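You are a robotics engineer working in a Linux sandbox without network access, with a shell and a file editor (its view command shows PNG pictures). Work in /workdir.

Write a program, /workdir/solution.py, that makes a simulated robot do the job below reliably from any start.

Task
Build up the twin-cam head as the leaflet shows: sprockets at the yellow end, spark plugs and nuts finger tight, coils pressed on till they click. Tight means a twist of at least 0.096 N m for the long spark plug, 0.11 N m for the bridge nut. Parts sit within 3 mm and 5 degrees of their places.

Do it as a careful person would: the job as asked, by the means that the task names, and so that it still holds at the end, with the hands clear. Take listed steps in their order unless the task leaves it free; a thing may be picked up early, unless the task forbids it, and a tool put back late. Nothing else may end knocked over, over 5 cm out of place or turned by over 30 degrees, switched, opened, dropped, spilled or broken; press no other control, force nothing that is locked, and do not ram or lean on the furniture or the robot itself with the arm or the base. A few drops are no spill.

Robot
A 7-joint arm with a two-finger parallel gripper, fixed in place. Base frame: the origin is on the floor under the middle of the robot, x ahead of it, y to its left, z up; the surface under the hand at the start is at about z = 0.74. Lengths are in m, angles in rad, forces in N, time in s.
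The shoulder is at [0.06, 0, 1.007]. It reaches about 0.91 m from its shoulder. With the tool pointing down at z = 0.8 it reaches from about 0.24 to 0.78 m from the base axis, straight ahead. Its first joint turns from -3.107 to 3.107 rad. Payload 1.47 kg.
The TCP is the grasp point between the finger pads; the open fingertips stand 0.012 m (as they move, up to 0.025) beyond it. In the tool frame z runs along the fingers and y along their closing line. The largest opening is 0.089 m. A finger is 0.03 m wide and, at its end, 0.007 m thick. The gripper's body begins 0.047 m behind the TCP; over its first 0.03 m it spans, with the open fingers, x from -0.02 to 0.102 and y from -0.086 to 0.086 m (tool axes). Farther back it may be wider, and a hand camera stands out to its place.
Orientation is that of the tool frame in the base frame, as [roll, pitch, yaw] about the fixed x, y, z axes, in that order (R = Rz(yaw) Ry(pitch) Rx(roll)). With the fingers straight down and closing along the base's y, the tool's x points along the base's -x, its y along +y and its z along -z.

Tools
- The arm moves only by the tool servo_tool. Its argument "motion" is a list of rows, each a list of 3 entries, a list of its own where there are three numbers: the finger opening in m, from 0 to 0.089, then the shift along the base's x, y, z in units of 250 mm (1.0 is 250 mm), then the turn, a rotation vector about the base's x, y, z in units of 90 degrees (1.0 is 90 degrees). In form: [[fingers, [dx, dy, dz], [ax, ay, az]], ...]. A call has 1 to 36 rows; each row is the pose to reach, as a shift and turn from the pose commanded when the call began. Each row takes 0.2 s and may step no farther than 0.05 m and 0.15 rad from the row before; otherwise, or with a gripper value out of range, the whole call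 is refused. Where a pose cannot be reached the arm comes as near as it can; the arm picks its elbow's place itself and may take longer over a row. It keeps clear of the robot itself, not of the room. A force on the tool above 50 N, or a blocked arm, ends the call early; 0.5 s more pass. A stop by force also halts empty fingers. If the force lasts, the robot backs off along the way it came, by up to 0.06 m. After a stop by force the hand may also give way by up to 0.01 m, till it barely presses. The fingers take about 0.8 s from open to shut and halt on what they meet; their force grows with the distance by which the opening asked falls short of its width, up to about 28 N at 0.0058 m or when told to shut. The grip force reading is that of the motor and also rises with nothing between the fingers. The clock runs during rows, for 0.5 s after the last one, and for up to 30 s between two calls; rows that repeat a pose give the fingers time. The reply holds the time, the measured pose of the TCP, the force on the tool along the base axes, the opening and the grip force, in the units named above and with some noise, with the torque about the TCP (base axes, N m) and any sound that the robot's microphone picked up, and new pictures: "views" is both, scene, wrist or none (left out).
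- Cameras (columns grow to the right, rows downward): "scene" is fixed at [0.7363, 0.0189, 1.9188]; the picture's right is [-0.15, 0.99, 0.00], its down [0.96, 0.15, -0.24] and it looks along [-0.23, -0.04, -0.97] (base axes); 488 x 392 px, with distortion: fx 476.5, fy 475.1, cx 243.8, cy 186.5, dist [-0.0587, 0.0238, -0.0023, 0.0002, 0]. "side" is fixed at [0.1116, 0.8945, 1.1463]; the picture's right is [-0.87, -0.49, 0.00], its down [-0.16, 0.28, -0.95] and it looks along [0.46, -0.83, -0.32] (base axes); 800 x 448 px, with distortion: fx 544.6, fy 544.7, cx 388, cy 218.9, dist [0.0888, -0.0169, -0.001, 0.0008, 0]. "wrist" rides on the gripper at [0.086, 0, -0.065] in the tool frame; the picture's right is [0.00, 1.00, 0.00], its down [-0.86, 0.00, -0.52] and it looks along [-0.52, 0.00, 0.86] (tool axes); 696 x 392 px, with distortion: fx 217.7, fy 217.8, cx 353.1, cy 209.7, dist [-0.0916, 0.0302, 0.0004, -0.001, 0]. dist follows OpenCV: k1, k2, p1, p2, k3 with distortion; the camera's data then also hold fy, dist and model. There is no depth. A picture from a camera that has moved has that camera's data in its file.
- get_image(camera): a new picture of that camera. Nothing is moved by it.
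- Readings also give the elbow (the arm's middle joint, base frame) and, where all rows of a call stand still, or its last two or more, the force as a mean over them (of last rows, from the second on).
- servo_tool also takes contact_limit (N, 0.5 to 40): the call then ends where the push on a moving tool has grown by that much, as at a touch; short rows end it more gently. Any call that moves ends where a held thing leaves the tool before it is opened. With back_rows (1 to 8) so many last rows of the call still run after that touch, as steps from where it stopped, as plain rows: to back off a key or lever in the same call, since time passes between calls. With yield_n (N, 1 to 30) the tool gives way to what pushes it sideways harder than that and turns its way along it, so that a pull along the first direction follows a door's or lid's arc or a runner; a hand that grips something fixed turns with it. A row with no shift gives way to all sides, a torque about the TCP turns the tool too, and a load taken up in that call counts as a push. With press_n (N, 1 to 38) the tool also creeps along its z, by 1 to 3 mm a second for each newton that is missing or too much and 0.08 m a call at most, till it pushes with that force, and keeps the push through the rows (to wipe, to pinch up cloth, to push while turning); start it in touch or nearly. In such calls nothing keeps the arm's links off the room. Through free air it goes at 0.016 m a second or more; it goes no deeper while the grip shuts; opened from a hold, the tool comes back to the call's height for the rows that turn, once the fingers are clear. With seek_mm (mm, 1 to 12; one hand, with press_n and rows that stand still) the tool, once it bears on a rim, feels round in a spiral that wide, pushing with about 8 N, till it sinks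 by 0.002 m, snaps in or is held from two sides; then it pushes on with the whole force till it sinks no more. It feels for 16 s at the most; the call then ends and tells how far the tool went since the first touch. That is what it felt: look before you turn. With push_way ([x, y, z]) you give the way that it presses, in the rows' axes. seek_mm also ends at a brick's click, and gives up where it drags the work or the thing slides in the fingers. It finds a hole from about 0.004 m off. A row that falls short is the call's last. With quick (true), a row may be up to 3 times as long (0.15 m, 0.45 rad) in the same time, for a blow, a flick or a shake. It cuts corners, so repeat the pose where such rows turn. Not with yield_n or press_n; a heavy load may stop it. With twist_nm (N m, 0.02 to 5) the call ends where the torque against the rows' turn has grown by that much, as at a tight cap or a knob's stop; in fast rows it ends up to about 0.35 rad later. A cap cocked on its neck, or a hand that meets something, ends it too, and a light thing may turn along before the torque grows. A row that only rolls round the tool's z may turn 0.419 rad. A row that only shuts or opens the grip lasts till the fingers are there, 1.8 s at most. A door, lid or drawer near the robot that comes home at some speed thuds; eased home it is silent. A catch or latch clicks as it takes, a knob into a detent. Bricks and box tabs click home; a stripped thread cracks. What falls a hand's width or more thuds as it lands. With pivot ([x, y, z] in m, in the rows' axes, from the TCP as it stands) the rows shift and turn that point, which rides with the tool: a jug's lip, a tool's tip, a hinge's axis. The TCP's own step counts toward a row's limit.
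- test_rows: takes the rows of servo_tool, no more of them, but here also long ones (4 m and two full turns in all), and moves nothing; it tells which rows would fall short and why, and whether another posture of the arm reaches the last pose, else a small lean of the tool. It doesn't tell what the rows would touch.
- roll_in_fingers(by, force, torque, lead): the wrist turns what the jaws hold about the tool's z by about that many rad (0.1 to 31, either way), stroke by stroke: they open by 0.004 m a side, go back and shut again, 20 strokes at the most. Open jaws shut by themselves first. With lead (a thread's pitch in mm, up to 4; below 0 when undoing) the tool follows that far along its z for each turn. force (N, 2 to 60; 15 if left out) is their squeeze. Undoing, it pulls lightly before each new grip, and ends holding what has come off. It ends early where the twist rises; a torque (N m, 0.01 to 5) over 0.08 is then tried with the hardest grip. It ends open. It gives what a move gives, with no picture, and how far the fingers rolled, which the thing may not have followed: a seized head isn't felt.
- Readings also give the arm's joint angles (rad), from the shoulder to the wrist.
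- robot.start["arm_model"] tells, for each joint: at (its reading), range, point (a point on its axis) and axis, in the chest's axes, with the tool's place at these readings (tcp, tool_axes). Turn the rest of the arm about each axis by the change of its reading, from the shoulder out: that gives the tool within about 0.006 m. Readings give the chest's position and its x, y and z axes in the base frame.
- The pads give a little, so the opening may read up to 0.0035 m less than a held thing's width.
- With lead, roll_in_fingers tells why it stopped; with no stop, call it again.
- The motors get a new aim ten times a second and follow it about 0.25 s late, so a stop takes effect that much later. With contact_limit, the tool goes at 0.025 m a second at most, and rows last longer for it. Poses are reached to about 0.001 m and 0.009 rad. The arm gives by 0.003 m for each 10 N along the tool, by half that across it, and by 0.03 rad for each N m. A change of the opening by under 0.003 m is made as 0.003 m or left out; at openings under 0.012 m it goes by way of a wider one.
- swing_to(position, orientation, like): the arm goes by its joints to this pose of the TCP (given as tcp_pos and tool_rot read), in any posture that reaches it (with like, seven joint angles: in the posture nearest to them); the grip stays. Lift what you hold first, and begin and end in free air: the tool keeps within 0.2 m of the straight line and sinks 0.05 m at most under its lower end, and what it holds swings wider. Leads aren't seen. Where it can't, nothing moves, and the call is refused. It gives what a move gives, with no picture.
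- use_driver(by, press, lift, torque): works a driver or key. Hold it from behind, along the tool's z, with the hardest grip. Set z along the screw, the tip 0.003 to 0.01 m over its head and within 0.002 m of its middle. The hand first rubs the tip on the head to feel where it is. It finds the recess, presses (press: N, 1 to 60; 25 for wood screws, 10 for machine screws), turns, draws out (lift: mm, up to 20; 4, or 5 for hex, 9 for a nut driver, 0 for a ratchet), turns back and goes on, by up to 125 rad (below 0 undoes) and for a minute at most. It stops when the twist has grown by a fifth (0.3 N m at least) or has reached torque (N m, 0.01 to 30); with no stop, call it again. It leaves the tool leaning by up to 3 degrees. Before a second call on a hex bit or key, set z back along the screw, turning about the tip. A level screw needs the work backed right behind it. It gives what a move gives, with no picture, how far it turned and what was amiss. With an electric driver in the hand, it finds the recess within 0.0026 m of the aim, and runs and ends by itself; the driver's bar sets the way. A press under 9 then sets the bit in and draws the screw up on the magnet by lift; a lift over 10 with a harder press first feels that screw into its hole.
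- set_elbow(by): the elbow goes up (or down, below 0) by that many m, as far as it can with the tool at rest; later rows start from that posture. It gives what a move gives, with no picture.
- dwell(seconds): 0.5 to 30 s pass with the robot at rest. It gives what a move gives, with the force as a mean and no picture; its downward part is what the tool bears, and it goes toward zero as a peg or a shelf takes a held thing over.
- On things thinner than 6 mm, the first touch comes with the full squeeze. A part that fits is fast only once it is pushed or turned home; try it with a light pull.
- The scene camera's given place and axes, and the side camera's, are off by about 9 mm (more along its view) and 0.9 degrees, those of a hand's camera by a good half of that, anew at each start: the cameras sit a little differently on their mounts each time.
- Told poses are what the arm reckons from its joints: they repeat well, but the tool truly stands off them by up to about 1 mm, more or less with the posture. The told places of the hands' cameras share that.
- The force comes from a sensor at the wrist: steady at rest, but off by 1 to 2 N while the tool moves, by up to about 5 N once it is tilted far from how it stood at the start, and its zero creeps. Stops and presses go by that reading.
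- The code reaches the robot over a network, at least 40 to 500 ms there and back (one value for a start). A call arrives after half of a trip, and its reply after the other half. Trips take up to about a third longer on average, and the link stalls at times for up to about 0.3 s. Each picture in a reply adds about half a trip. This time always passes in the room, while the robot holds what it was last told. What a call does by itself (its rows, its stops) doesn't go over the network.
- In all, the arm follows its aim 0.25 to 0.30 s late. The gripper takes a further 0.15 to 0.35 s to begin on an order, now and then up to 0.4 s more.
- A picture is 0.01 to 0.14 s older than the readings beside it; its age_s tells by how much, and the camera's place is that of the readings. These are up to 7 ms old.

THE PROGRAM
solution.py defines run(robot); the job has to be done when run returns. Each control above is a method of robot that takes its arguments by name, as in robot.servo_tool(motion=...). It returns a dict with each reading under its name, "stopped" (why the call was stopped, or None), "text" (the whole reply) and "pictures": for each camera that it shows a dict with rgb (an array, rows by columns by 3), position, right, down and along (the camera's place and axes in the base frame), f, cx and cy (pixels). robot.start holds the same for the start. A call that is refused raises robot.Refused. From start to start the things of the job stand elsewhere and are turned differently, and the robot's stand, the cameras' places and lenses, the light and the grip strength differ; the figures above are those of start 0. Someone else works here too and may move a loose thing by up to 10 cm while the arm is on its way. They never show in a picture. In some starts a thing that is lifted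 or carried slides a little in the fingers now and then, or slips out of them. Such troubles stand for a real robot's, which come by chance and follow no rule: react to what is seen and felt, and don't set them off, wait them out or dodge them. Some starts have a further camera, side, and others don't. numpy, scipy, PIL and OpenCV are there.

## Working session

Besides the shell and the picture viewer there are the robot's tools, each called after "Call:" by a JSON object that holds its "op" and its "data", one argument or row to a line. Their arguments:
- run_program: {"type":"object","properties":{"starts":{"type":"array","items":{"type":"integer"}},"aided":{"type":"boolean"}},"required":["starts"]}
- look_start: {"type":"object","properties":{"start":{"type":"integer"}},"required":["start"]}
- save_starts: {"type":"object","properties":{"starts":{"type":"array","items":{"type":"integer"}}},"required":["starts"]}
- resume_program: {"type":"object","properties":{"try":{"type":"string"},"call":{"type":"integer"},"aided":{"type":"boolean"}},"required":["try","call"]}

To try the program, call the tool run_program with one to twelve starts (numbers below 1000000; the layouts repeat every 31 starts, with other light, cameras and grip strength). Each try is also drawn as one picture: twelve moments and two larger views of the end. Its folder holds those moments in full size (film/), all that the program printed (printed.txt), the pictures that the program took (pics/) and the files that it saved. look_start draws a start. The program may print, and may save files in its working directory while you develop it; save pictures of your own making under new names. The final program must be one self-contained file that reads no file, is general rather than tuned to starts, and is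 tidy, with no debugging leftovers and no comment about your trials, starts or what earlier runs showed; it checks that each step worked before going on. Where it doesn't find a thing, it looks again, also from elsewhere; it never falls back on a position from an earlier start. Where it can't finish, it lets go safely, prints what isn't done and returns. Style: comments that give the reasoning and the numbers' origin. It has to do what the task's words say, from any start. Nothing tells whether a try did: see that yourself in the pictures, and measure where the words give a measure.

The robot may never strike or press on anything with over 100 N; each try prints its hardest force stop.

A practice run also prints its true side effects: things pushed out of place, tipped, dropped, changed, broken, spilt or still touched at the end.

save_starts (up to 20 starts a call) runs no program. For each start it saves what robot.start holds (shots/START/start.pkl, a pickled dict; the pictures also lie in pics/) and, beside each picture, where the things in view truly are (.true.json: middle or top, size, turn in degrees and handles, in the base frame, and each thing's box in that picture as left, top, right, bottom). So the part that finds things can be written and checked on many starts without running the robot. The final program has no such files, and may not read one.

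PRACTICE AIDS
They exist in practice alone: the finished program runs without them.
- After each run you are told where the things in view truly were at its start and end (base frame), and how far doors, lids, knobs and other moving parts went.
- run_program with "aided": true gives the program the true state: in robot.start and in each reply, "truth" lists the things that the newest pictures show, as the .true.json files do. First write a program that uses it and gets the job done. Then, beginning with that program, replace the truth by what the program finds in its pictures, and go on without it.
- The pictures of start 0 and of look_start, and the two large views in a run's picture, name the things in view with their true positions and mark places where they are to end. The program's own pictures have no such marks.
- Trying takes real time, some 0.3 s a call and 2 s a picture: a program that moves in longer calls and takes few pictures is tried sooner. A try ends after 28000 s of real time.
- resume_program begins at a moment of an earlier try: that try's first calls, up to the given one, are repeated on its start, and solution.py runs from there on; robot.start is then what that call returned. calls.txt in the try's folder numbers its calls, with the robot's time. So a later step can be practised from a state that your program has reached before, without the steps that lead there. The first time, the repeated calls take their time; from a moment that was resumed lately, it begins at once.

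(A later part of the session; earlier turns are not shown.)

```bash
cd /workdir && cat src/f_grips.py src/e_bench.py
```

```text
# ---------------------------------------------------------------- grips

SLOPES = {INLET: 6, EXHAUST: 6, COIL: 3, PLUG: -4.5}       # degrees, lying on the table: one end is thicker
PINCHES = list(product(ROUND, (0, 15, 30, 45, 56, -6, -13, -22, -32, -42), [0], (1, 0, -1)))


@dataclass
class Grip:
    tool: np.ndarray        # in the thing's frame
    width: float            # mm between the pads
    spare: float            # mm by which the fingers stand wider on their way down
    cost: float
    mounts: bool            # fit to mount the thing with; the others only serve to turn it or lay it handier
    slack: float = 3.0      # mm by which the shut fingers may miss the width


def pinch(thing, yaw, pitch, roll, off):
    """A tappet or nut that has rolled against a wall can still be pinched by the fingers' edge.

    Angles are in degrees, and off is 1 at that edge. None if the table keeps the pads from getting far enough onto it."""
    width, half, edge = (27, 13, 9) if thing.part is TAPPET else (15, 6 if thing.stands else 7, 12)
    level = inv(thing.pose) @ thing.level
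    tool = turn(Z, yaw * DEG) @ DOWN @ turn(X, roll * DEG) @ turn(Y, pitch * DEG) @ shift(x=off * edge, z=-TIP)
    # Taken askew it is wider, and it may or may not turn square between the pads.
    askew = max(np.ptp(thing.part.hull @ (level @ tool)[:3, 1]) / MM - width - 3, 0)
    spare = 9 if thing.stands else 11
    corners = np.array(list(product(both(15), both((width + askew + spare) / 2 + 8), [TIP]))) * MM
    height = max(-half / 4, 1.8 - half - apply(tool, corners)[:, 2].min() / MM)
    if abs(off) > 1 or height > (half - 3 if thing.stands else half / 4):
        return None
    return Grip(level @ shift(z=height) @ tool, width + askew / 2, spare + askew / 2,
                4 + abs(pitch) / 30 + height / half + askew / 4, False, 3.5 + askew / 2)


def grips_for(thing):
    """The ways to hold a thing. Leaning the hand reaches farther or clears a neighbour, and so costs a little."""
    level = inv(thing.pose) @ thing.level
    right_way_up = level[2, 2] > 0.9

    def family(point, width, yaws, pitches=(0,), rolls=(0,), depth=0, off=0, spare=10, cost=0.0, mounts=False, frame=level):
        """The fingertips' middle comes to the point, then goes on by depth, and by off toward the camera's side."""
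        return [Grip(frame @ shift(*point) @ turn(Z, yaw * DEG) @ DOWN @ turn(X, roll * DEG) @ shift(z=depth)
                     @ turn(Y, pitch * DEG) @ shift(x=off, z=-TIP), width, spare,
                     cost + abs(pitch - pitches[0]) / 30 + abs(roll) / 20, mounts)
                for yaw, pitch, roll in product(yaws, pitches, rolls)]

    part, ends, leans = thing.part, (0, 180), (0, 15, -15, 30, -30)
    pinches = [grip for angles in PINCHES if (grip := pinch(thing, *angles))] if part in (TAPPET, NUT) else []
    if part is TAPPET and thing.stands:     # 12 mm of it stay above the deck
        return (family((0, 0, 3.5), 28, ROUND, mounts=right_way_up) + family((0, 0, 1), 28, ROUND, leans + (22,))
                + family((0, 0, -1), 28, ROUND, (38, 45, 52, 58), off=6, cost=1.3)
                + family((0, 0, 6), 28, ROUND, spare=6, cost=3) + pinches)
    if part is TAPPET:                      # across its round, or else by its ends, only to get it into the open
        return (family((0, 0, 0), 28, ends, leans + (45,), leans, depth=4) + family((0, 0, 0), 26, (90, -90), leans)
                + pinches)
    if part is NUT and thing.stands:        # to turn it over, near the fingers' corner that ends lowest
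        return family((0, 0, -1), 14, ROUND, mounts=right_way_up) + pinches + [
            grip for pitch in leans + (45,) for grip in
            family((0, 0, abs(pitch) / 15 - 4), 14 if right_way_up else 16, ROUND, (pitch,), off=np.copysign(10, pitch), cost=0.5 + abs(pitch) / 30)]
    if part is NUT:
        return [grip for off, pitches in ((10, (0, 15, 30)), (-10, (0, -15)), (0, (0,))) for yaws, width in ((ends, 16), ((90, -90), 12))
                for grip in family((0, 0, -4), width, yaws, pitches, (0, 10, -10), off=off)] + pinches
    if part is PLUG and thing.stands:       # by the ceramic
        return (family((0, 0, 1), 11, ROUND, spare=12, mounts=True)
                + family((0, 0, 6), 11, ROUND, leans[1:], spare=12, cost=2, mounts=True))
    if part is BRIDGE and thing.stands:     # on its end, from the side that is to come up
        return family((0, 0, 4), 18, ends, (45, -45, 52, -52), frame=pose())
    if part is BRIDGE:
        middle, width = (1.5 * level[2, 1], 25) if abs(level[2, 2]) < 0.5 else (0, 18)
        return ([grip for x in (0, -20, 20) for grip in
                 family((x, middle, -1), width, ends, (0, 15, -15, 30), cost=abs(x) / 30, mounts=right_way_up)]
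                + [grip for x in [0] + both(25, 45, 68) for grip in
                   family((x, middle, 4), width, ends, leans + (45, -45, 38, -38), cost=abs(x) / 30)]
                # Leaning across it tips it by as much, and it falls back when it is let go.
                + [grip for x in (0, -25, 25) for grip in
                   family((x, middle, 1), width + 2, ends, leans, both(10, 18), spare=12, cost=1.5 + abs(x) / 30)])
    if part in CAMSHAFTS:
        # By the shaft between the middle lobes, where the fingers just fit as long as they stand square to it.
        # Else they take it across the lobes, near its centre of mass, which lies toward the sprocket.
        return (family((0, 0, 0), 18.4, ends, rolls=range(-30, 31, 10), depth=8, spare=34, mounts=True)
                + [grip for x, (spare, depth) in product((22, 40, 58), ((20, 8), (8, 4))) for grip in
                   family((x, 3.5, 0), 37, ends, leans + (38, -38, 45, -45, 52, -52), [0] + both(11, 21), depth, spare=spare,
                          frame=pose(), cost=2.7 - spare / 10 + abs(x - (40 if part is INLET else 22)) / 12)])
    if thing.stands:                        # a coil: by the flats of its head
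        return family((0, 0, 29), 32, ends, leans, spare=12, mounts=True)
    # A lying coil or plug is taken with the hand leaning over its top end, so that it leans as much once the thing stands.
    # Any place along it will do to shift it, the nearer to its centre of mass the better.
    width, places, depth = (21.5, (-20, -14, -27), -1) if part is COIL else (11, (6, 10), -6)
    others = {5: 22, 17: 22, -10: 21.5, -25: 21.5, -40: 21.5} if part is COIL else {12: 11, 24: 11, -12: 18, 34: 11, -38: 15}
    return ([grip for x in places for grip in family((x, 0, 0), width, (180,), (46, 38, 54), leans, depth=depth, spare=12,
                                                     cost=abs(x - places[0]) / 20, mounts=True)]
            + [grip for (rank, x), spare in product(enumerate(others), (12, 6)) for grip in
               family((x, 0, 0), others[x], ends, leans + (45,), leans, depth=2, spare=spare, cost=rank / 2 + (12 - spare) / 2)])


class Planner(Finder):
    """Chooses grips and places for which there is reach and room."""

    def room(self, tool, gap, solids, back=0):
        """The hand's least distance from the solids, at the pose and back along its axis, and how crowded it is."""
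        points = np.vstack([apply(tool, np.vstack(hand_points(round(gap)))), arm_points(tool)])
        if points[:, 2].min() < self.table + 0.001:
            return -1, 0
        points = np.vstack([points - tool[:3, 2] * mm * MM for mm in np.linspace(0, back, 1 + back // 20)])
        gaps = distance(points[points[:, 2] < self.table + 0.3], solids, 0.012)
        return gaps.min(), np.sqrt(np.sum((1 - gaps / 0.012) ** 4)) / 4

    def ranked(self, options, solids, least, back=0, most_twist=EASY_TWIST):
        """Of (cost, tool pose, gap in mm, anything), the last items of those in reach that leave room: the handiest first."""
        queue = [(cost + 0.15 * abs(twist(tool)), i, False) for i, (cost, tool, _, _) in enumerate(options)
                 if is_approachable(tool, most_twist)]
        heapq.heapify(queue)
        while queue:
            cost, i, is_checked = heapq.heappop(queue)
            if is_checked:
                yield options[i][3]
                continue
            gap, crowding = self.room(*options[i][1:3], solids, back)
            if gap >= least * MM:
                heapq.heappush(queue, (cost + crowding, i, True))

    def picks(self, thing, grips, most_twist=EASY_TWIST):
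        """The grips that the thing can be taken in where it lies; one like a grip that has been tried comes later."""
        tools = [thing.pose @ grip.tool for grip in grips]
        options = [(grip.cost + sum(apart(tool, T) < 0.01 and norm(spin(tool, T)) < 0.3 for T in thing.tried),
                    tool, grip.width + grip.spare, grip) for grip, tool in zip(grips, tools)]
        return self.ranked(options, self.obstacles(thing) + thing.solids, 1, 60, most_twist)

    def squeezed_in(self, thing):
        """For a tappet or nut in a corner: the least hindered pinches, varied by trial and error till the hand fits.

        The solids are drawn about a millimetre too large each, and every refusal uses up more of that."""
        solids, chance = self.obstacles(thing), np.random.default_rng(len(thing.tried) + thing.refusals)

        def rated(angles):
            grip = pinch(thing, *angles)
            if not grip or not is_approachable(thing.pose @ grip.tool, FULL_TWIST):
                return -1, angles
            return self.room(thing.pose @ grip.tool, grip.width + grip.spare, solids, 60)[0], angles

        bests = sorted(map(rated, PINCHES), reverse=True)[:8] if thing.part in (TAPPET, NUT) else []
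        for step in np.linspace(1, 0.1, 150):
            bests = [max(best, rated(tuple(chance.normal(best[1], step * np.array([8, 8, 5, 0.4]))))) for best in bests]
        yield from (pinch(thing, *angles) for gap, angles in sorted(bests, reverse=True) if gap > (1 - 1.7 * thing.refusals) * MM)

    def way_onto(self, seat, grip, thing=None):
        """The best of the seat's equal poses for a thing held in this grip."""
        poses = [seat.pose @ turn(Z, angle * DEG) for angle in seat.turns]
        options = [(norm(spin(T, seat.pose)) * (1 if seat.part is COIL else 0), self.head.pose @ T @ grip.tool,
                    grip.width + seat.release, self.head.pose @ T) for T in poses]
        options = [option for option in options if in_reach(raised(option[1], seat.entry + 12))]
        return next(self.ranked(options, self.obstacles(thing), -2.5, back=40), None)

    def mounting_grip(self, thing, seat):
        grips = [grip for grip in grips_for(thing) if grip.mounts]
        return next((grip for grip in self.picks(thing, grips) if self.way_onto(seat, grip, thing) is not None), None)

    def righting(self, thing, grip):
        """How to hold the thing for setting it down: its pose over the table, and the angle still missing to upright.

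        It is turned about the closing line (a camshaft about its length) as far as the hand can lean before it meets
        the table. What is left within about 35 degrees of a rest falls the remaining way by itself. A bridge that
        lies wrong is stood on its end first, where it can be taken across its other faces."""
        part, T = thing.part, inv(thing.level) @ thing.pose
        hinge = X if part in CAMSHAFTS else T[:3, :3] @ grip.tool[:3, 1]
        slope = turn(Y, -SLOPES.get(part, 0) * DEG * (not thing.stands))
        angles = np.arange(-100, 101) * DEG if part not in (PLUG, COIL) else np.zeros(1)
        ups = Rotation.from_rotvec(np.outer(angles, hinge)).as_matrix() @ T[:3, :3]
        missing = np.arccos(np.clip(ups[:, 2, 2], -1, 1)) * (len(angles) > 1)
        if part is BRIDGE and T[2, 2] < 0.5 and not thing.stands:       # on its end it topples from 6 degrees on
            missing = np.where(np.abs(ups[:, 2, 0]) > np.cos(0.6 * DEG), 0, 1 + np.abs(angles))
        ups = slope[2, :3] @ ups
        hand = apply(grip.tool, np.vstack(hand_points(round(grip.width + grip.spare))))
        lowest = (ups @ part.hull.T).min(1)
        falls = np.maximum(lowest - (ups @ hand.T).min(1) + 0.0015, 0)
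        feasible = (falls < 0.003) & (ups @ grip.tool[:3, 2] < -0.48)
        if not feasible.any():
            return None, np.pi
        best = np.argmin(np.where(feasible, missing, 9))
        return raised(slope @ turn(hinge, angles[best]) @ T, (falls[best] - lowest[best]) / MM), missing[best]

    def open_mat(self, but):
        """How far each cell of the plan is from the nearest thing, or from the mat's rim."""
        taken = (widened(np.uint8(~self.mat), 0.02) > 0) | self.plan.under(self.obstacles(but), 0)
        return cv2.distanceTransform(np.uint8(~taken), cv2.DIST_L2, 3) * Plan.CELL

    def way_aside(self, thing, grip, seat):
        """Where to put a thing down: on open mat, near by, clear of all else, and so that it can be taken again."""
        held, missing = self.righting(thing, grip)
        if held is None:
            return None
        solids, free = self.obstacles(thing), self.open_mat(thing)
        facing = heading(held @ grip.tool @ DOWN)
        yaws = np.arange(-135, 136, 15) * DEG
        turned = np.array([turn(Z, yaw - facing) @ held for yaw in yaws])
        wanted = 0.07 if missing > 0.1 or held[2, 3] > 0.04 else 0.04       # what may topple needs more room
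        goals = []
        for radius, angle in product(range(340, 761, 30), range(-66, 67, 3)):
            place = pose(SHOULDER * (1, 1, 0) + self.table * Z, Z * angle * DEG) @ shift(x=radius)
            for yaw, goal in zip(yaws, place @ turned):
                margin = free[self.plan.cells(apply(goal, thing.part.hull[::3]))].min()
                if margin > 0.018:
                    cost = apart(goal, thing.pose) + 2 * abs(radius - 520) * MM + 8 * max(wanted - margin, 0) + abs(yaw) / 50
                    times_there = sum(apart(goal, T) < 0.05 for T in thing.tried + [thing.pose])
                    goals.append((cost + 0.3 * times_there, goal))
        goals.sort(key=lambda goal: goal[0])
        handy = (goal for _, goal in goals
                 if any(self.ranked([(0, goal @ grip.tool, grip.width + grip.spare, True)], solids, 8, back=60)))
        return next((goal for goal in islice(handy, 150) if missing > 0.1 or self.is_good_place(thing, goal, seat)), None)

    def is_good_place(self, thing, goal, seat):
        """Whether the thing can be taken on from there, even if it comes to lie some 5 mm and 3 degrees off."""
        for x, y, yaw in ((5, 0, 3), (-3, 4, -3), (-3, -4, 0)):
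            there = Thing(thing.kind, shift(x, y) @ pose(goal[:3, 3], Z * yaw * DEG) @ pose(-goal[:3, 3]) @ goal)
            is_on_end = there.part is BRIDGE and there.stands
            if not (any(self.picks(there, grips_for(there))) if is_on_end else self.mounting_grip(there, seat)):
                return False
        return True

    def moving_grip(self, thing, seat):
        """A grip to turn the thing upright with or to lay it handier, and the place for that."""
< truncated lines 224-264 >
...mera looks at the point from the given direction."""
    camera = pose(point + range_ * direction)
    right = unit(np.cross(outward(camera), direction))
    camera[:3, :3] = np.c_[right, np.cross(-direction, right), -direction]
    return camera @ turn(Z, roll) @ inv(CAMERA)


def widened(cells, radius):
    size = 2 * round(radius / Plan.CELL) + 1
    return cv2.dilate(cells, cv2.getStructuringElement(cv2.MORPH_ELLIPSE, (size, size)))


class Bench:
    def __init__(self, arm):
        self.arm = arm
        self.table = 0.74           # as told, till the head's deck has been measured
        self.head = None
        self.things = []            # all but the head and the thing in the hand
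        self.carried = None         # points on the thing in the hand, in the tool frame
        self.plan = self.mat = None

    def obstacles(self, but=None):
        return [solid for thing in self.things + [self.head] if thing not in (but, None) for solid in thing.solids]

    def loose(self, part):
        """What cannot be taken may be something else mistaken for the part: it stays an obstacle, and the part is sought anew."""
        return [thing for thing in self.things if thing.part is part and not thing.seat and thing.refusals < 3]

    def on(self, seat):
        return next((thing for thing in self.things if thing.seat is seat), None)

    def is_clear(self, path, margin, gap=None):
        hand = hand_points(round((self.arm.gap if gap is None else gap) / MM))
        points = np.vstack([*hand] + ([] if self.carried is None else [self.carried]))[::3]
        solids = self.obstacles() + [box((0, 2000), (-2000, 2000), (0, self.table / MM))]
        return all(distance(apply(T, points), solids, margin).min() >= margin for T in path)

    def travel(self, target, opening=None):
        """Goes the direct way where that is short and clear, else up, across by the joints, and down.

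        The fingers are set first, as the room at the target was reckoned for that opening."""
        arm = self.arm
        if opening not in (None, arm.opening):
            if not self.is_clear([arm.tool], 0.008, opening):
                arm.rise(self.table + 0.25)
            arm.open(opening)
        direct = arc(arm.tool, target)
        wandered = max(abs(arm.reply["joint angles"][k]) for k in (2, 4)) > 1       # both are 0 with the elbow upright
        if apart(arm.tool, target) < 0.22 and not wandered and not any(map(overreach, direct)) and self.is_clear(direct, 0.012):
            with suppress(Short):
                return arm.move(*direct)
        # At 0.29 m over the table all but the leaflet is passed; go higher till that is too.
        for height in self.table + np.arange(0.29, 0.46, 0.04):
            up, down = climb(arm.tool, height), climb(target, height)[::-1]
            if self.is_clear(arc(up[-1], down[0]), 0.03):
                break
        arm.rise(height)
        arm.swing(down[0])
        if len(down) > 1:
            arm.move(*down[1:], speed=0.15)

    def relief(self, but=None):
        """How high (m over the table) things stand on each cell of the plan."""
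        points = skin(self.obstacles(but), 0.003)
        tops = np.zeros(self.plan.shape, np.float32)
        np.maximum.at(tops, self.plan.cells(points), points[:, 2] - self.table)
        return widened(tops, Plan.CELL)

    def sunk(self, points, tops):
        """By how much the points would have to rise to rest on the relief."""
        return np.max(tops[self.plan.cells(points)] + self.table - points[:, 2])

    def route(self, start, goal, tops):
        """The way over the table along which a fall does least harm: over open mat, and onto the head from its nearest side."""
        step = 6
        radius = norm(self.plan.grid - SHOULDER[:2], axis=-1)
        risk = (1 + 100 * widened(tops, 0.025) + 30 * np.maximum(widened(tops, 0.11) - 0.07, 0)
                + 20 * widened(np.float32(~self.mat), 0.06) + 10 * ((radius < 0.3) | (radius > 0.68)))[::step, ::step]
        index = np.arange(risk.size).reshape(risk.shape)
        pairs = [(index[1:], index[:-1], 1), (index[:, 1:], index[:, :-1], 1),
                 (index[1:, 1:], index[:-1, :-1], 2 ** 0.5), (index[1:, :-1], index[:-1, 1:], 2 ** 0.5)]
        a, b, length = np.hstack([np.broadcast_arrays(a.ravel(), b.ravel(), length) for a, b, length in pairs])
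        a, b = a.astype(int), b.astype(int)
        graph = sparse.csr_matrix((length * (risk.flat[a] + risk.flat[b]), (a, b)), (risk.size, risk.size))
        first, last = index[tuple(cells // step for cells in self.plan.cells(np.array([start, goal])))]
        toward_goal = dijkstra(graph, directed=False, indices=last, return_predecessors=True)[1]
        nodes = [first]
        while nodes[-1] != last:
            nodes.append(toward_goal[nodes[-1]])
        corners = ndimage.gaussian_filter1d(self.plan.grid[::step, ::step].reshape(-1, 2)[nodes], 1.5, axis=0, mode="nearest")
        return np.vstack([start[:2], corners[2:-2], goal[:2]])

    def carry(self, target):
        """Takes the held thing to the pose just over whatever is beneath, so that it has not far to fall if it slips.

        Returns a picture from there."""
        arm, tops = self.arm, self.relief()
        start, centre = arm.tool, self.carried.mean(0)
        corners = self.route(apply(start, centre), apply(target, centre), tops)
        run = np.r_[0, np.cumsum(norm(np.diff(corners, axis=0), axis=1))] + 1e-9 * np.arange(len(corners))
        turning = abs(twist(target) - twist(start)) + norm(spin(*map(untwisted, (start, target))))
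        shares = np.linspace(0, 1, int(max(run[-1] / 0.028, turning / 0.1)) + 2)
        tops, points = widened(tops, 0.01), np.vstack([*hand_points(round(arm.gap / MM)), self.carried])
        path, heights = [], []
        for share in shares:
            x, y = (np.interp(share * run[-1], run, corners[:, k]) for k in (0, 1))
            T = blend(start, target, share, np.arctan2(y - SHOULDER[1], x - SHOULDER[0]))
            T[:3, 3] += (x, y, self.table) - apply(T, centre)
            path.append(T)
            heights.append(T[2, 3] + self.sunk(apply(T, points), tops) + 0.014)
        heights[0], heights[-1] = max(heights[0], start[2, 3]), max(heights[-1], target[2, 3])
        # The arm cuts corners, so each rise is kept for a step longer and left by a slope.
        reach = np.abs(shares[:, None] - shares) * (len(shares) - 1)
        heights = np.max(heights - 0.045 * np.maximum(reach - 1, 0), axis=1)
        path = [within_reach(raised(T, (height - T[2, 3]) / MM)) for T, height in zip(path, heights)]
        with suppress(Short):
            arm.move(*climb(start, heights[0]), speed=0.15)
            return arm.move(*path, target, look=True)
        self.travel(target)
        return arm.look()

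    def look_at(self, point, wanted=Z, range_=0.19):
        """A picture of the point, from as near the wanted direction as there is reach, room and a free line of sight."""
        directions = [Z] + [np.array([np.sin(t) * np.cos(a), np.sin(t) * np.sin(a), np.cos(t)])
                            for t in np.array([14, 28, 42]) * DEG for a in np.arange(12) * 30 * DEG]
        options = sorted(product(directions, (1, 1.25, 1.5, 1.9), (0, 1, -1)),
                         key=lambda o: norm(o[0] - unit(wanted)) + 0.7 * o[1] + 0.1 * abs(o[2]))
        missed = []
        for direction, farther, roll in options:
            T = aimed(point, direction, range_ * farther, roll)
            if not in_reach(T) or any(norm(wrist(T) - wrist(other)) < 0.06 for other in missed):
                continue
            sight = point + direction * np.arange(0.045, range_, 0.01)[:, None]
            if distance(sight, self.obstacles()).min() > 0.006 and self.is_clear([T], 0.025, OPEN):
                with suppress(Short):
                    self.travel(T, OPEN)
                    return self.arm.look()
                missed.append(T)
        raise Trouble("there is no place to look from")

    def sweep(self, offset=0):
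        """Pictures of the whole table, from two arcs round the robot; the hand stays above the leaflet's top."""
        side = 1 if self.arm.tool[1, 3] > 0 else -1
        views = []
        for radius, lean, bearings in ((0.58, 0, (56, 28, 0, -28, -56)), (0.48, 14, (-60, -30, 0, 30, 60))):
            for angle in (side * np.array(bearings) + offset) * DEG:
                out = np.array([np.cos(angle), np.sin(angle), 0])
                camera = (SHOULDER + radius * out) * (1, 1, 0) + (self.table + 0.41) * Z
                self.travel(aimed(camera, unit(Z + np.tan(lean * DEG) * out), 0, 0), OPEN)
                views.append(self.arm.look())
        return views

    def lay_out(self, views):
        """The plan of the table, and the mat in it: the convex hull of the largest green area."""
        self.plan = Plan(views, self.table, (0.05, -0.9), (1.15, 0.9))
        green = cv2.morphologyEx((self.plan.layer("green", 0) > 0.6).astype(np.uint8), cv2.MORPH_OPEN, np.ones((5, 5), np.uint8))
        outlines = cv2.findContours(green, cv2.RETR_EXTERNAL, cv2.CHAIN_APPROX_SIMPLE)[0]
        if not outlines:
            raise Trouble("the table is not in sight")
        self.mat = cv2.fillConvexPoly(0 * green, cv2.convexHull(max(outlines, key=cv2.contourArea)), 1) > 0

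    def find_head(self, views):
        """The head's pose from the one picture that shows it best: that does not need the pictures to agree."""
        matches = [match for view in views
                   for match in Plan([view], self.table, view.camera[:2, 3] - 0.3, view.camera[:2, 3] + 0.3).match(HEAD, most=1)]
        if not matches:
            raise Trouble("the head is not in sight")
        return max(matches, key=lambda match: match[0])[1]

    def calibrate(self, far_views):
        """Learns how the camera sits by turning the hand over the head, whose bores make a fine target."""
        arm, T = self.arm, self.find_head(far_views)
        self.head = Thing(HEAD, T)
        views = []
        for angle in np.array([135, 45, -45, -135]) * DEG:
            self.travel(pose(T[:3, 3] + 0.13 * Z, Z * (bearing(T) + angle)) @ DOWN)
            views.append(arm.look())
        # The mount is off by up to a centimetre, too much for edges: first make each picture's own match agree.
        bores = np.c_[BORES, np.zeros(8)] * MM
        seen = [(view, view.project(apply(found @ turn(Z, np.pi * (found[:3, 0] @ T[:3, 0] < 0)), bores))) for view in views
                for _, found in Plan([view], self.table, T[:2, 3] - 0.16, T[:2, 3] + 0.16).match(HEAD, most=1)]

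        def moved(x):
            return nudged(T, np.r_[x[6:8], 0, 0, 0, x[8]])

        x = least_squares(lambda x: np.concatenate([x / np.repeat([0.004, 0.008, 0.03], 3)] + [
            (view.project(apply(moved(x), bores), nudged(view.told, x[:6])) - uv).ravel() / 3 for view, uv in seen]),
            np.zeros(9), loss="soft_l1", x_scale=0.01).x
        arm.eye.error = x[:6]
        T, _ = fit(HEAD, moved(x), views, start=5, calibrate=True)
        # With upright fingers a high camera looks just like a low deck; pictures with a leaning hand tell them apart.
        for roll in (-1.6, 0, 1.6):
            self.travel(aimed(T[:3, 3], Z, 0.22, roll))
            views.append(arm.look())
        views += [view for view in far_views if norm((view.camera[:3, 3] - T[:3, 3])[:2]) < 0.3]
        arm.eye.doubt = 0.004
        T, share = fit(HEAD, T, views, loose=(5, 5, 10, 0, 0, 3), start=4, calibrate=True)
        self.table = T[2, 3] - DECK * MM
        if share < 0.5:
            raise Trouble("the camera could not be calibrated")
        self.head.pose = self.yellow_end_first(T, far_views)

    def yellow_end_first(self, T, views):
        """The head's pattern is the same both ways round; the yellow patch on one corner's sides decides."""
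        faces = [(np.array([(103, y, z) for y in range(-78, -60, 4) for z in range(-40, -14, 4)]) * MM, X),
                 (np.array([(x, -83, z) for x in range(80, 100, 4) for z in range(-40, -14, 4)]) * MM, -Y)]

        def yellow(T):
            return max([0] + [view.colour("brass", view.project(apply(T, points))[None]).mean()
                              for view in views for points, normal in faces
                              if unit(apply(inv(T), view.camera[:3, 3]) - points[0]) @ normal > 0.2])

        ends = [T, T @ turn(Z, np.pi)]
        for end in ends + [None]:
            first, second = sorted(ends, key=yellow, reverse=True)
            if yellow(first) > yellow(second) + 0.3:
                return first
            if end is not None:
                views = views + [self.look_at(apply(end, np.array([0.11, -0.09, -0.02])), end[:3, :3] @ (1, -1, 1.5), 0.25)]
        raise Trouble("the yellow end is not in sight")

    def take_stock(self, views):
        """Finds every loose thing in the pictures, large ones first, so that their details are not taken for small ones."""
        self.lay_out(views)
        plan, self.things = self.plan, []
        free = self.mat & ~plan.under(self.head.solids, 0.004) & (norm(plan.grid - SHOULDER[:2], axis=-1) < REACH)
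        for kind in (LEAFLET, TRAY, CRADLE, RACK):
            taken = plan.under([solid for thing in self.things for solid in thing.solids], 0)
            self.things += [Thing(kind, T) for _, T in plan.match(kind, free & ~taken)[:1]]
        free &= ~plan.under([s for thing in self.things if thing.kind is LEAFLET for s in thing.solids], 0)
        for part, kinds in LOOKS.items():
            matches = []
            for kind in kinds:
                for score, T in plan.match(kind, free):
                    nearest = sorted(views, key=lambda view: apart(view.camera, T))[:4]
                    T, share = fit(kind, T, nearest, axes=Thing(kind, T).level, obstacles=self.obstacles())
                    if part is COIL:
                        T, likeness = turned_to_connector(T, nearest)
                        score += likeness
                    matches.append((score + share * (len(kinds) > 1), Thing(kind, T)))
            chosen = []
            for _, thing in sorted(matches, key=lambda match: -match[0]):
                if len(chosen) < part.count and not any(map(thing.overlaps, chosen)):
                    chosen.append(thing)
                    free &= ~plan.under(thing.solids, 0.004)
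            self.things += chosen

    def survey(self):
        """Where something is not found in the first round of pictures, more are taken from in between."""
        views = []
        for offset in (0, 14, -7):
            with suppress(Trouble):
                views += self.sweep(offset)
                if self.plan is None:
                    self.calibrate(views)
                self.take_stock(views)
                if offset or all(len(self.loose(part)) == part.count for part in LOOKS):
                    return
        raise Missing("the head was not found")
```

```bash
cd /workdir && cat exp4.py; cat dev.py; cat d1.py; cat mock.py; ls; ls tries | tail -8
```

```text
import sys; sys.path.insert(0,'/workdir')
from dev import *
def run(robot):
    arm=Arm(robot); arm.opening=arm.gap
    def say(tag): print(tag,'tw',round(twist(arm.tool)/DEG,1),'gap',arm.gap,'Tz',arm.reply['ft_torque'][2],(arm.reply['stopped'] or '')[8:18],[t['yaw'] for t in arm.reply.get('truth',[]) if 'plug' in t['name']] if look else '')
    def at(a,off=0): return top@turn(Z,a*DEG-twist(top))@shift(x=off)
    def goto(a): arm.move(*[at(x) for x in np.linspace(twist(arm.tool)/DEG,a,4)[1:]],speed=.08)
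    def own(by,tq):
        T=arm.tool; arm.open(0.0); arm.send([T@turn(Z,x*DEG) for x in np.linspace(0,by,int(abs(by)/2)+1)[1:]],T,twist_nm=tq,views='wrist' if look else 'none'); say(f'own {by} {tq}'); arm.open(.02)
    arm.move(raised(arm.tool,60))
    top=pose((0.5701,-0.0405,0.8762))@DOWN
    arm.move(*arc(arm.tool,raised(at(0),83))); arm.feel(at(0)); look=0
    for tq in (.08,.12,.16,.21,.27): own(14,tq)
    arm.move(raised(arm.tool,83))
    top=pose((0.5701,0.0396,0.8762))@DOWN
    arm.move(*arc(arm.tool,raised(at(0),83))); arm.feel(at(0)); look=1
    for tq in (.05,.08,.12,.16,.3): own(-14,tq)
    arm.move(raised(arm.tool,83))
    top=pose((0.639,0.0918,0.901))@DOWN; look=0
    arm.move(*arc(arm.tool,raised(at(0),58))); arm.feel(at(0))
    for tq in (.08,.12,.12,.16,.16,.3): own(-14,tq)
    print(arm.heard)
"""development harness: logs views and fits"""
import sys,pickle,time,traceback,resource
sys.path.insert(0,'/workdir')
import numpy as np, core, cv2
from core import *
np.set_printoptions(precision=4,suppress=True,linewidth=170)
LOG=dict(views=[],fits=[]); F=None
def log(*a):
    print(*a,file=F,flush=True)
def caller():
    f=sys._getframe(2)
    while f.f_code.co_name in('look','move','g','look_at','<listcomp>','travel','look_round'): f=f.f_back
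    return f.f_code.co_name
def kindname(kind):
    n=[n for n,v in vars(core).items() if v is kind]
    return n[0] if n else 'F_'+[n for n,v in vars(core).items() if v is kind.part][0]
def kind_of(name): return FALLEN[getattr(core,name[2:])] if name[:2]=='F_' else getattr(core,name)
def install(robot):
    global F
    F=open('log.txt','w')
    look0=Arm.view
    def look(self):
        v=look0(self); v.index=len(LOG['views']); p=dict(self.reply['pictures']['wrist']); p['rgb']=cv2.imencode('.png',p['rgb'])[1]
        LOG['views'].append(dict(pic=p,tool=v.tool,gap=v.gap,truth=self.reply.get('truth'),time=self.reply['time'],q=self.reply['joint angles'],who=caller(),error=self.eye.error.copy()))
        log('  look',v.index,caller(),round(self.reply['time']),v.tool[:3,3],'q',np.round(self.reply['joint angles'],2)); return v
    Arm.view=look
    fit0=core.fit
    def fit(kind,T,views,loose=None,axes=None,obstacles=(),**k):
        k.update(loose=loose,axes=axes,obstacles=obstacles)
        T2,share=fit0(kind,T,views,**k); f=sys._getframe(1)
        while f.f_code.co_name in('matched','<genexpr>','<listcomp>','g'): f=f.f_back
        who=f.f_code.co_name
        LOG['fits'].append(dict(kind=kindname(kind),T0=T.copy(),T=T2.copy(),views=[v.index for v in views],share=share,who=who,k={a:b for a,b in k.items() if a!='carried'},error=views[0].eye.error.copy()))
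        if who not in('take_stock','examine','check_grip') or who=='examine' and share>.4 and kind.part not in(INLET,EXHAUST): log('  fit',len(LOG['fits'])-1,who,kind.name,[v.index for v in views],T2[:3,3],'d',np.round((T2-T)[:3,3]*1000,1),np.round(spin(T,T2)/DEG,1),'share',round(share,2))
        return T2,share
    core.fit=fit
    note0=Arm.note
    def note(self,r):
        if r['stopped'] or 'out of reach' in r['text'] or 'heard' in r['text']:
            log('  stop',sys._getframe(3).f_code.co_name,round(r['time']),r['tcp_pos'],'F',r['wrist_force'],'g',r['finger_gap'],r['stopped'],extra(r))
        elif sys._getframe(3).f_code.co_name=='screw': log('   stroke',round(r['time']),r['tcp_pos'],'F',r['wrist_force'],'T',r['ft_torque'],'g',r['finger_gap'],'q7',r['joint angles'][6])
        return note0(self,r)
    Arm.note=note
    sw=robot.swing_to
    def swing_to(**k):
        try: return sw(**k)
        except robot.Refused as e: log('  REFUSED',e,np.round(k['position'],3),np.round(k.get('like',0),2)); raise
    robot.swing_to=swing_to
def extra(o):
    return [l[:200] for l in o['text'].split('\n') if l.split(':')[0] not in ('time','tcp_pos','tool_rot','wrist_force','ft_torque','finger_gap','grasp_force','joint angles','elbow','chest position','chest axes',"joints allow a turn about the tool's z of") and not (o['stopped'] and o['stopped'] in l)]
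def save():
    pics=[v['pic'].pop('rgb') for v in LOG['views']]
    for i in range(0,len(pics),50): pickle.dump(pics[i:i+50],open(f'views{i//50}.pkl','wb'))
    pickle.dump(LOG,open('log.pkl','wb'))
def load(run):
    L=pickle.load(open(f'/workdir/runs/{run}/log.pkl','rb')); eye=Eye(); eye.doubt=.004; eye.error=L['fits'][-1]['error']
    class Lazy(dict):
        def __missing__(s,i):
            d=L['views'][i]; p=dict(d['pic']); p['rgb']=cv2.imdecode(p['rgb'] if 'rgb' in p else pickle.load(open(f'/workdir/runs/{run}/views{i//50}.pkl','rb'))[i%50],1); p0=p; v=View(p,d['tool'],d['gap'],eye); v.index=i; v.truth=d['truth']; v.pic=p0; s[i]=v; return v
    return L,Lazy(),eye
def offline(run,views=range(10)):
    L,V,eye=load(run)
    class FakeArm: pass
    a=FakeArm(); a.eye=eye; a.gap=.089; a.tool=V[0].tool; b=Builder(a)
    T=[f for f in L['fits'] if f['who']=='calibrate'][-1]['T']; b.table=T[2,3]-.08
    import re; hd=float(re.search(r'table \S+ head \[.*?\] (\S+)',open(f'/workdir/runs/{run}/log.txt').read())[1])
    b.head=Thing(HEAD,T if abs(wrapped(heading(T)-hd*DEG))<1 else T@turn(Z,np.pi))
    if views: b.take_stock([V[i] for i in views])
    return b,L,V
def show(th): return f"{kindname(th.kind)} {np.round(th.pose[:3,3],4)} z{np.round(th.pose[:3,2],2)} x{np.round(th.pose[:3,0],2)}"+(f' seat {SEATS.index(th.seat)}' if th.seat else '')
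def trace(cls,*names):
    for n in names:
        def wrapit(f,n=n):
            def g(self,*a,**k):
                t=time.time(); arm=getattr(self,'arm',self); lab=''
                if a and isinstance(a[0],Seat): lab=f'{SEATS.index(a[0])} {a[0].part.name}'
                if a and isinstance(a[0],Thing): lab=show(a[0])
                if n=='search': lab=a[0].name+' '+(show(a[1]) if len(a)>1 else '')
                if n=='put_down': lab=f'{np.round(a[0][:3,3],3)} z{np.round(a[0][:3,2],2)}'
                if n=='take': T=a[0].pose@a[1].tool; lab+=f' hand{np.round(T[:3,2],2)} twist {twist(T)/DEG:.0f} mounts {a[1].mounts}'
                if n in('fill','take','free_hand','put_down','search','examine'): log('>>',n,lab,round(arm.reply['time']))
                if n=='check_grip': before=self.grip; nf=len(LOG['fits'])
                try: r=f(self,*a,**k)
                except (Trouble,Missing) as e:
                    if not getattr(e,'shown',0): log('!! TROUBLE',n,e,round(arm.reply['time'])); e.shown=1
                    raise
                except Exception: log(traceback.format_exc()); raise
                if n=='take_stock':
                    for th in self.things: log('   ',th.kind.name,th.pose[:3,3],round(heading(th.pose@inv(th.kind.stance))/DEG))
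                if n=='check_grip' and len(LOG['fits'])>nf:
                    fs=LOG['fits'][nf:]; D=self.grip.tool@inv(before.tool)
                    log('   grip',fs[0]['views'],'kept',round(fs[0]['share'],2),'best',round(max(x['share'] for x in fs[1:]),2),'gap',arm.gap,'' if self.grip is before else f'CHANGED {np.round(D[:3,3]*1000,1)} {np.round(spin(pose(),D)/DEG,1)}')
                if n=='examine': log('   found',show(a[0]),round(a[0].share,2))
                if n=='calibrate': log('eye',arm.eye.error,'table',round(self.table,4),'head',self.head.pose[:3,3],round(heading(self.head.pose)/DEG,2))
                if n in('shut','insert','screw','stay') and (n!='stay' or 'press_n' in k): log('  ',n,k or '',arm.tool[:3,3],'gap',arm.gap,'F',arm.reply['wrist_force'],'T',arm.reply['ft_torque'],round(a[0].rolled,2) if n=='screw' else '',extra(arm.reply))
                if n=='fill': log('   real',round(time.time()-t),'rss',resource.getrusage(0).ru_maxrss//1024); LOG.setdefault('states',[]).append([(kindname(t.kind),t.pose.copy(),t.seat and SEATS.index(t.seat)) for t in self.things])
                return r
            return g
        setattr(cls,n,wrapit(getattr(cls,n)))
def main(robot,job=None):
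    install(robot); trace(Builder,'fill','bring','finish','take','free_hand','put_down','take_stock','calibrate','insert','screw','search','examine','check_grip'); trace(Arm,'shut','stay')
    try: (job or core.run)(robot)
    except Exception: log(traceback.format_exc()); raise
    finally: save()
from dev import *
import collections
def state(run,k=-1):
    b,L,V=offline(run)
    b.things=[Thing(kind_of(n),T,None if s is None else SEATS[s]) for n,T,s in L['states'][k]]
    return b,L,V
if __name__=='__main__':
  for run,part,si in (('022_start4',BRIDGE,13),('022_start6',TAPPET,9)):
    b,L,V=state(run)
    print(run,'head',b.head.pose[:3,3],heading(b.head.pose)/DEG)
    for t in b.things:
        if not t.seat: print('  ',show(t))
    th=b.loose(part)[0]
    G=grips_for(th)
    c=collections.Counter()
    for g in G:
        T=th.pose@g.tool
        r=(in_reach(T),in_reach(raised(T,40)),in_reach(T@shift(z=-60)))
        gap=b.room(T,g.width+g.spare,b.obstacles(th)+th.solids,60)[0] if all(r) else None
        c[r]+=1
        if all(r): print('   hand',np.round(T[:3,2],2),'twist',round(twist(T)/DEG),'mounts',g.mounts,'gap',round(gap*1000,1),'cost',round(g.cost,2))
    print(c)
"""kinematic smoke test: no physics, vision stubbed"""
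import sys,os,random; os.makedirs('/tmp/mock',exist_ok=True); os.chdir('/tmp/mock'); sys.path.insert(0,'/workdir')
import dev; from dev import *
run_name=sys.argv[1]; slip=float(sys.argv[2]) if len(sys.argv)>2 else 0
b0,L,V=offline(run_name); pic=V[0].pic
random.seed(int(sys.argv[3]) if len(sys.argv)>3 else 0)
class Robot:
    class Refused(Exception): pass
    def __init__(s): s.T=V[0].tool.copy(); s.gap=.089; s.t=0; s.width=0; s.b=None; s.start=s.reply()
    def reply(s,stopped=None,text='',**k):
        C=s.T@CAMERA; p=dict(pic,position=C[:3,3].tolist(),right=C[:3,0],down=C[:3,1],along=C[:3,2])
        return dict(time=s.t,tcp_pos=np.round(s.T[:3,3],5).tolist(),tool_rot=Rotation.from_matrix(s.T[:3,:3]).as_euler('xyz').tolist(),wrist_force=[0,0,0],ft_torque=[0,0,0],finger_gap=s.gap,stopped=stopped,text=text+(stopped or ''),pictures=dict(wrist=p),**{'joint angles':posture(s.T)},**k)
    def servo_tool(s,motion,views=None,contact_limit=None,quick=False,press_n=None,**k):
        assert 1<=len(motion)<=36,len(motion)
        T0=s.T.copy(); last=T0; who=[sys._getframe(i).f_code.co_name for i in range(1,7)]
        for g,d,r in motion:
            assert 0<=g<=.089,g
            T=pose(rotation=np.array(r)*np.pi/2)@T0; T[:3,3]=T0[:3,3]+np.array(d)*.25; w=spin(last,T); f=3 if quick else 1
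            assert apart(T,last)<=.05*f+1e-9 and norm(w)<=.15*f+1e-9 or apart(T,last)<1e-4 and norm(w)<.419 and abs(unit(w)@T[:3,2])>.999,(apart(T,last),norm(w),who)
            last=T; s.t+=.2; s.gap=g if g>0 else s.width
            if overreach(T) and not contact_limit: log('  (overreach)',who[2:5],T[:3,3])
        s.T=last; s.t+=.7
        if s.b.arm.holding and 'move' in who and random.random()<slip:
            s.gap=0; return s.reply('the held thing left the tool')
        if contact_limit and ('insert' in who or 'press_on' in who or 'put_down' in who): s.T=raised(s.T,6 if 'put_down' not in who else 4); return s.reply('touch')
        return s.reply(text='heard: snap' if press_n and press_n>20 else '')
    def swing_to(s,position,orientation,like=None):
        s.T=pose(position,Rotation.from_euler('xyz',orientation).as_rotvec()); s.t+=3; return s.reply()
    def roll_in_fingers(s,by,lead,torque):
        assert .1<=by<=31; s.gap=s.width+.008; s.n=getattr(s,'n',0)+by; hit=s.n>2; s.n*=not hit
        return s.reply('torque' if hit else None,**{'fingers rolled':by})
robot=Robot()
def survey(self):
    robot.b=self; self.table,self.head,self.things,self.plan,self.mat=b0.table,b0.head,b0.things,b0.plan,b0.mat
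Builder.survey=survey
core.fit=lambda kind,T,views,**k:(T.copy(),.9)
core.turned_to_sprocket=core.turned_to_shim=lambda T,v:T; core.turned_to_connector=lambda T,v:(T,0)
take0=Builder.take
def take(self,th,grip,views): robot.width=grip.width*MM; return take0(self,th,grip,views)
Builder.take=take
screw0=Builder.screw
def screw(self,th): robot.width=.012; return screw0(self,th)
Builder.screw=screw
def suspects(self,part,last):
    T=pose((.45+random.random()*.1,-.5+random.random()*.05,.76),Z*random.random()*6)@random.choice(FALLEN[part].stances)
    yield lambda:[self.rested(Thing(FALLEN[part],T),self.relief())]
Finder.suspects=suspects
ex0=Finder.examine
def examine(self,th,views,is_known=True):
    if not th.seat and not self.is_over_head(th):     # falls to its nearest rest
        lv=th.level; th.pose=pose(lv[:3,3],Z*heading(lv))@inv(lv)@th.pose; th.pose=self.rested(th,self.relief(th)).pose
    return ex0(self,th,views,True)
Finder.examine=examine
Finder.sightings=lambda *a,**k:[]
dev.save=lambda:0
t=time.time(); dev.main(robot); print('sim',round(robot.t),'real',round(time.time()-t))
__pycache__
ba0.py
ba1.py
build.sh
core.py
d1.py
d10.py
d11.py
d12.py
d13.py
d14.py
d15.py
d16.py
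d17.py
d18.py
d19.py
d2.py
d20.py
d21.py
d22.py
d23.py
d24.py
d25.py
d26.py
d27.py
d28.py
d29.py
d29a.txt
d29b.txt
d3.py
d30.py
d31.py
d32.py
d4.py
d5.py
d6.py
d6b.py
d7.py
d8.py
d9.py
data.py
dev.py
ef.py
exp1.py
exp2.py
exp3.py
exp4.py
fin.py
kin0.py
lg.sh
lib0.py
lib1.py
m5.py
mock.py
ov.py
pics
pv.png
pv.py
pv1.png
runs
scene.py
shots
solution.py
src
src_016
src_017
src_018
src_025
src_027
src_031
src_035
src_037
start0
t1.py
t2.py
t2b.py
t2c.py
t3.py
t4.py
t5.py
t6.py
t7.py
t8.py
t9.py
tr.py
v
v004.npy
ver.py
viz.py
wire.py
wrapper.py
x004.npyls: cannot access 'tries': No such file or directory
```

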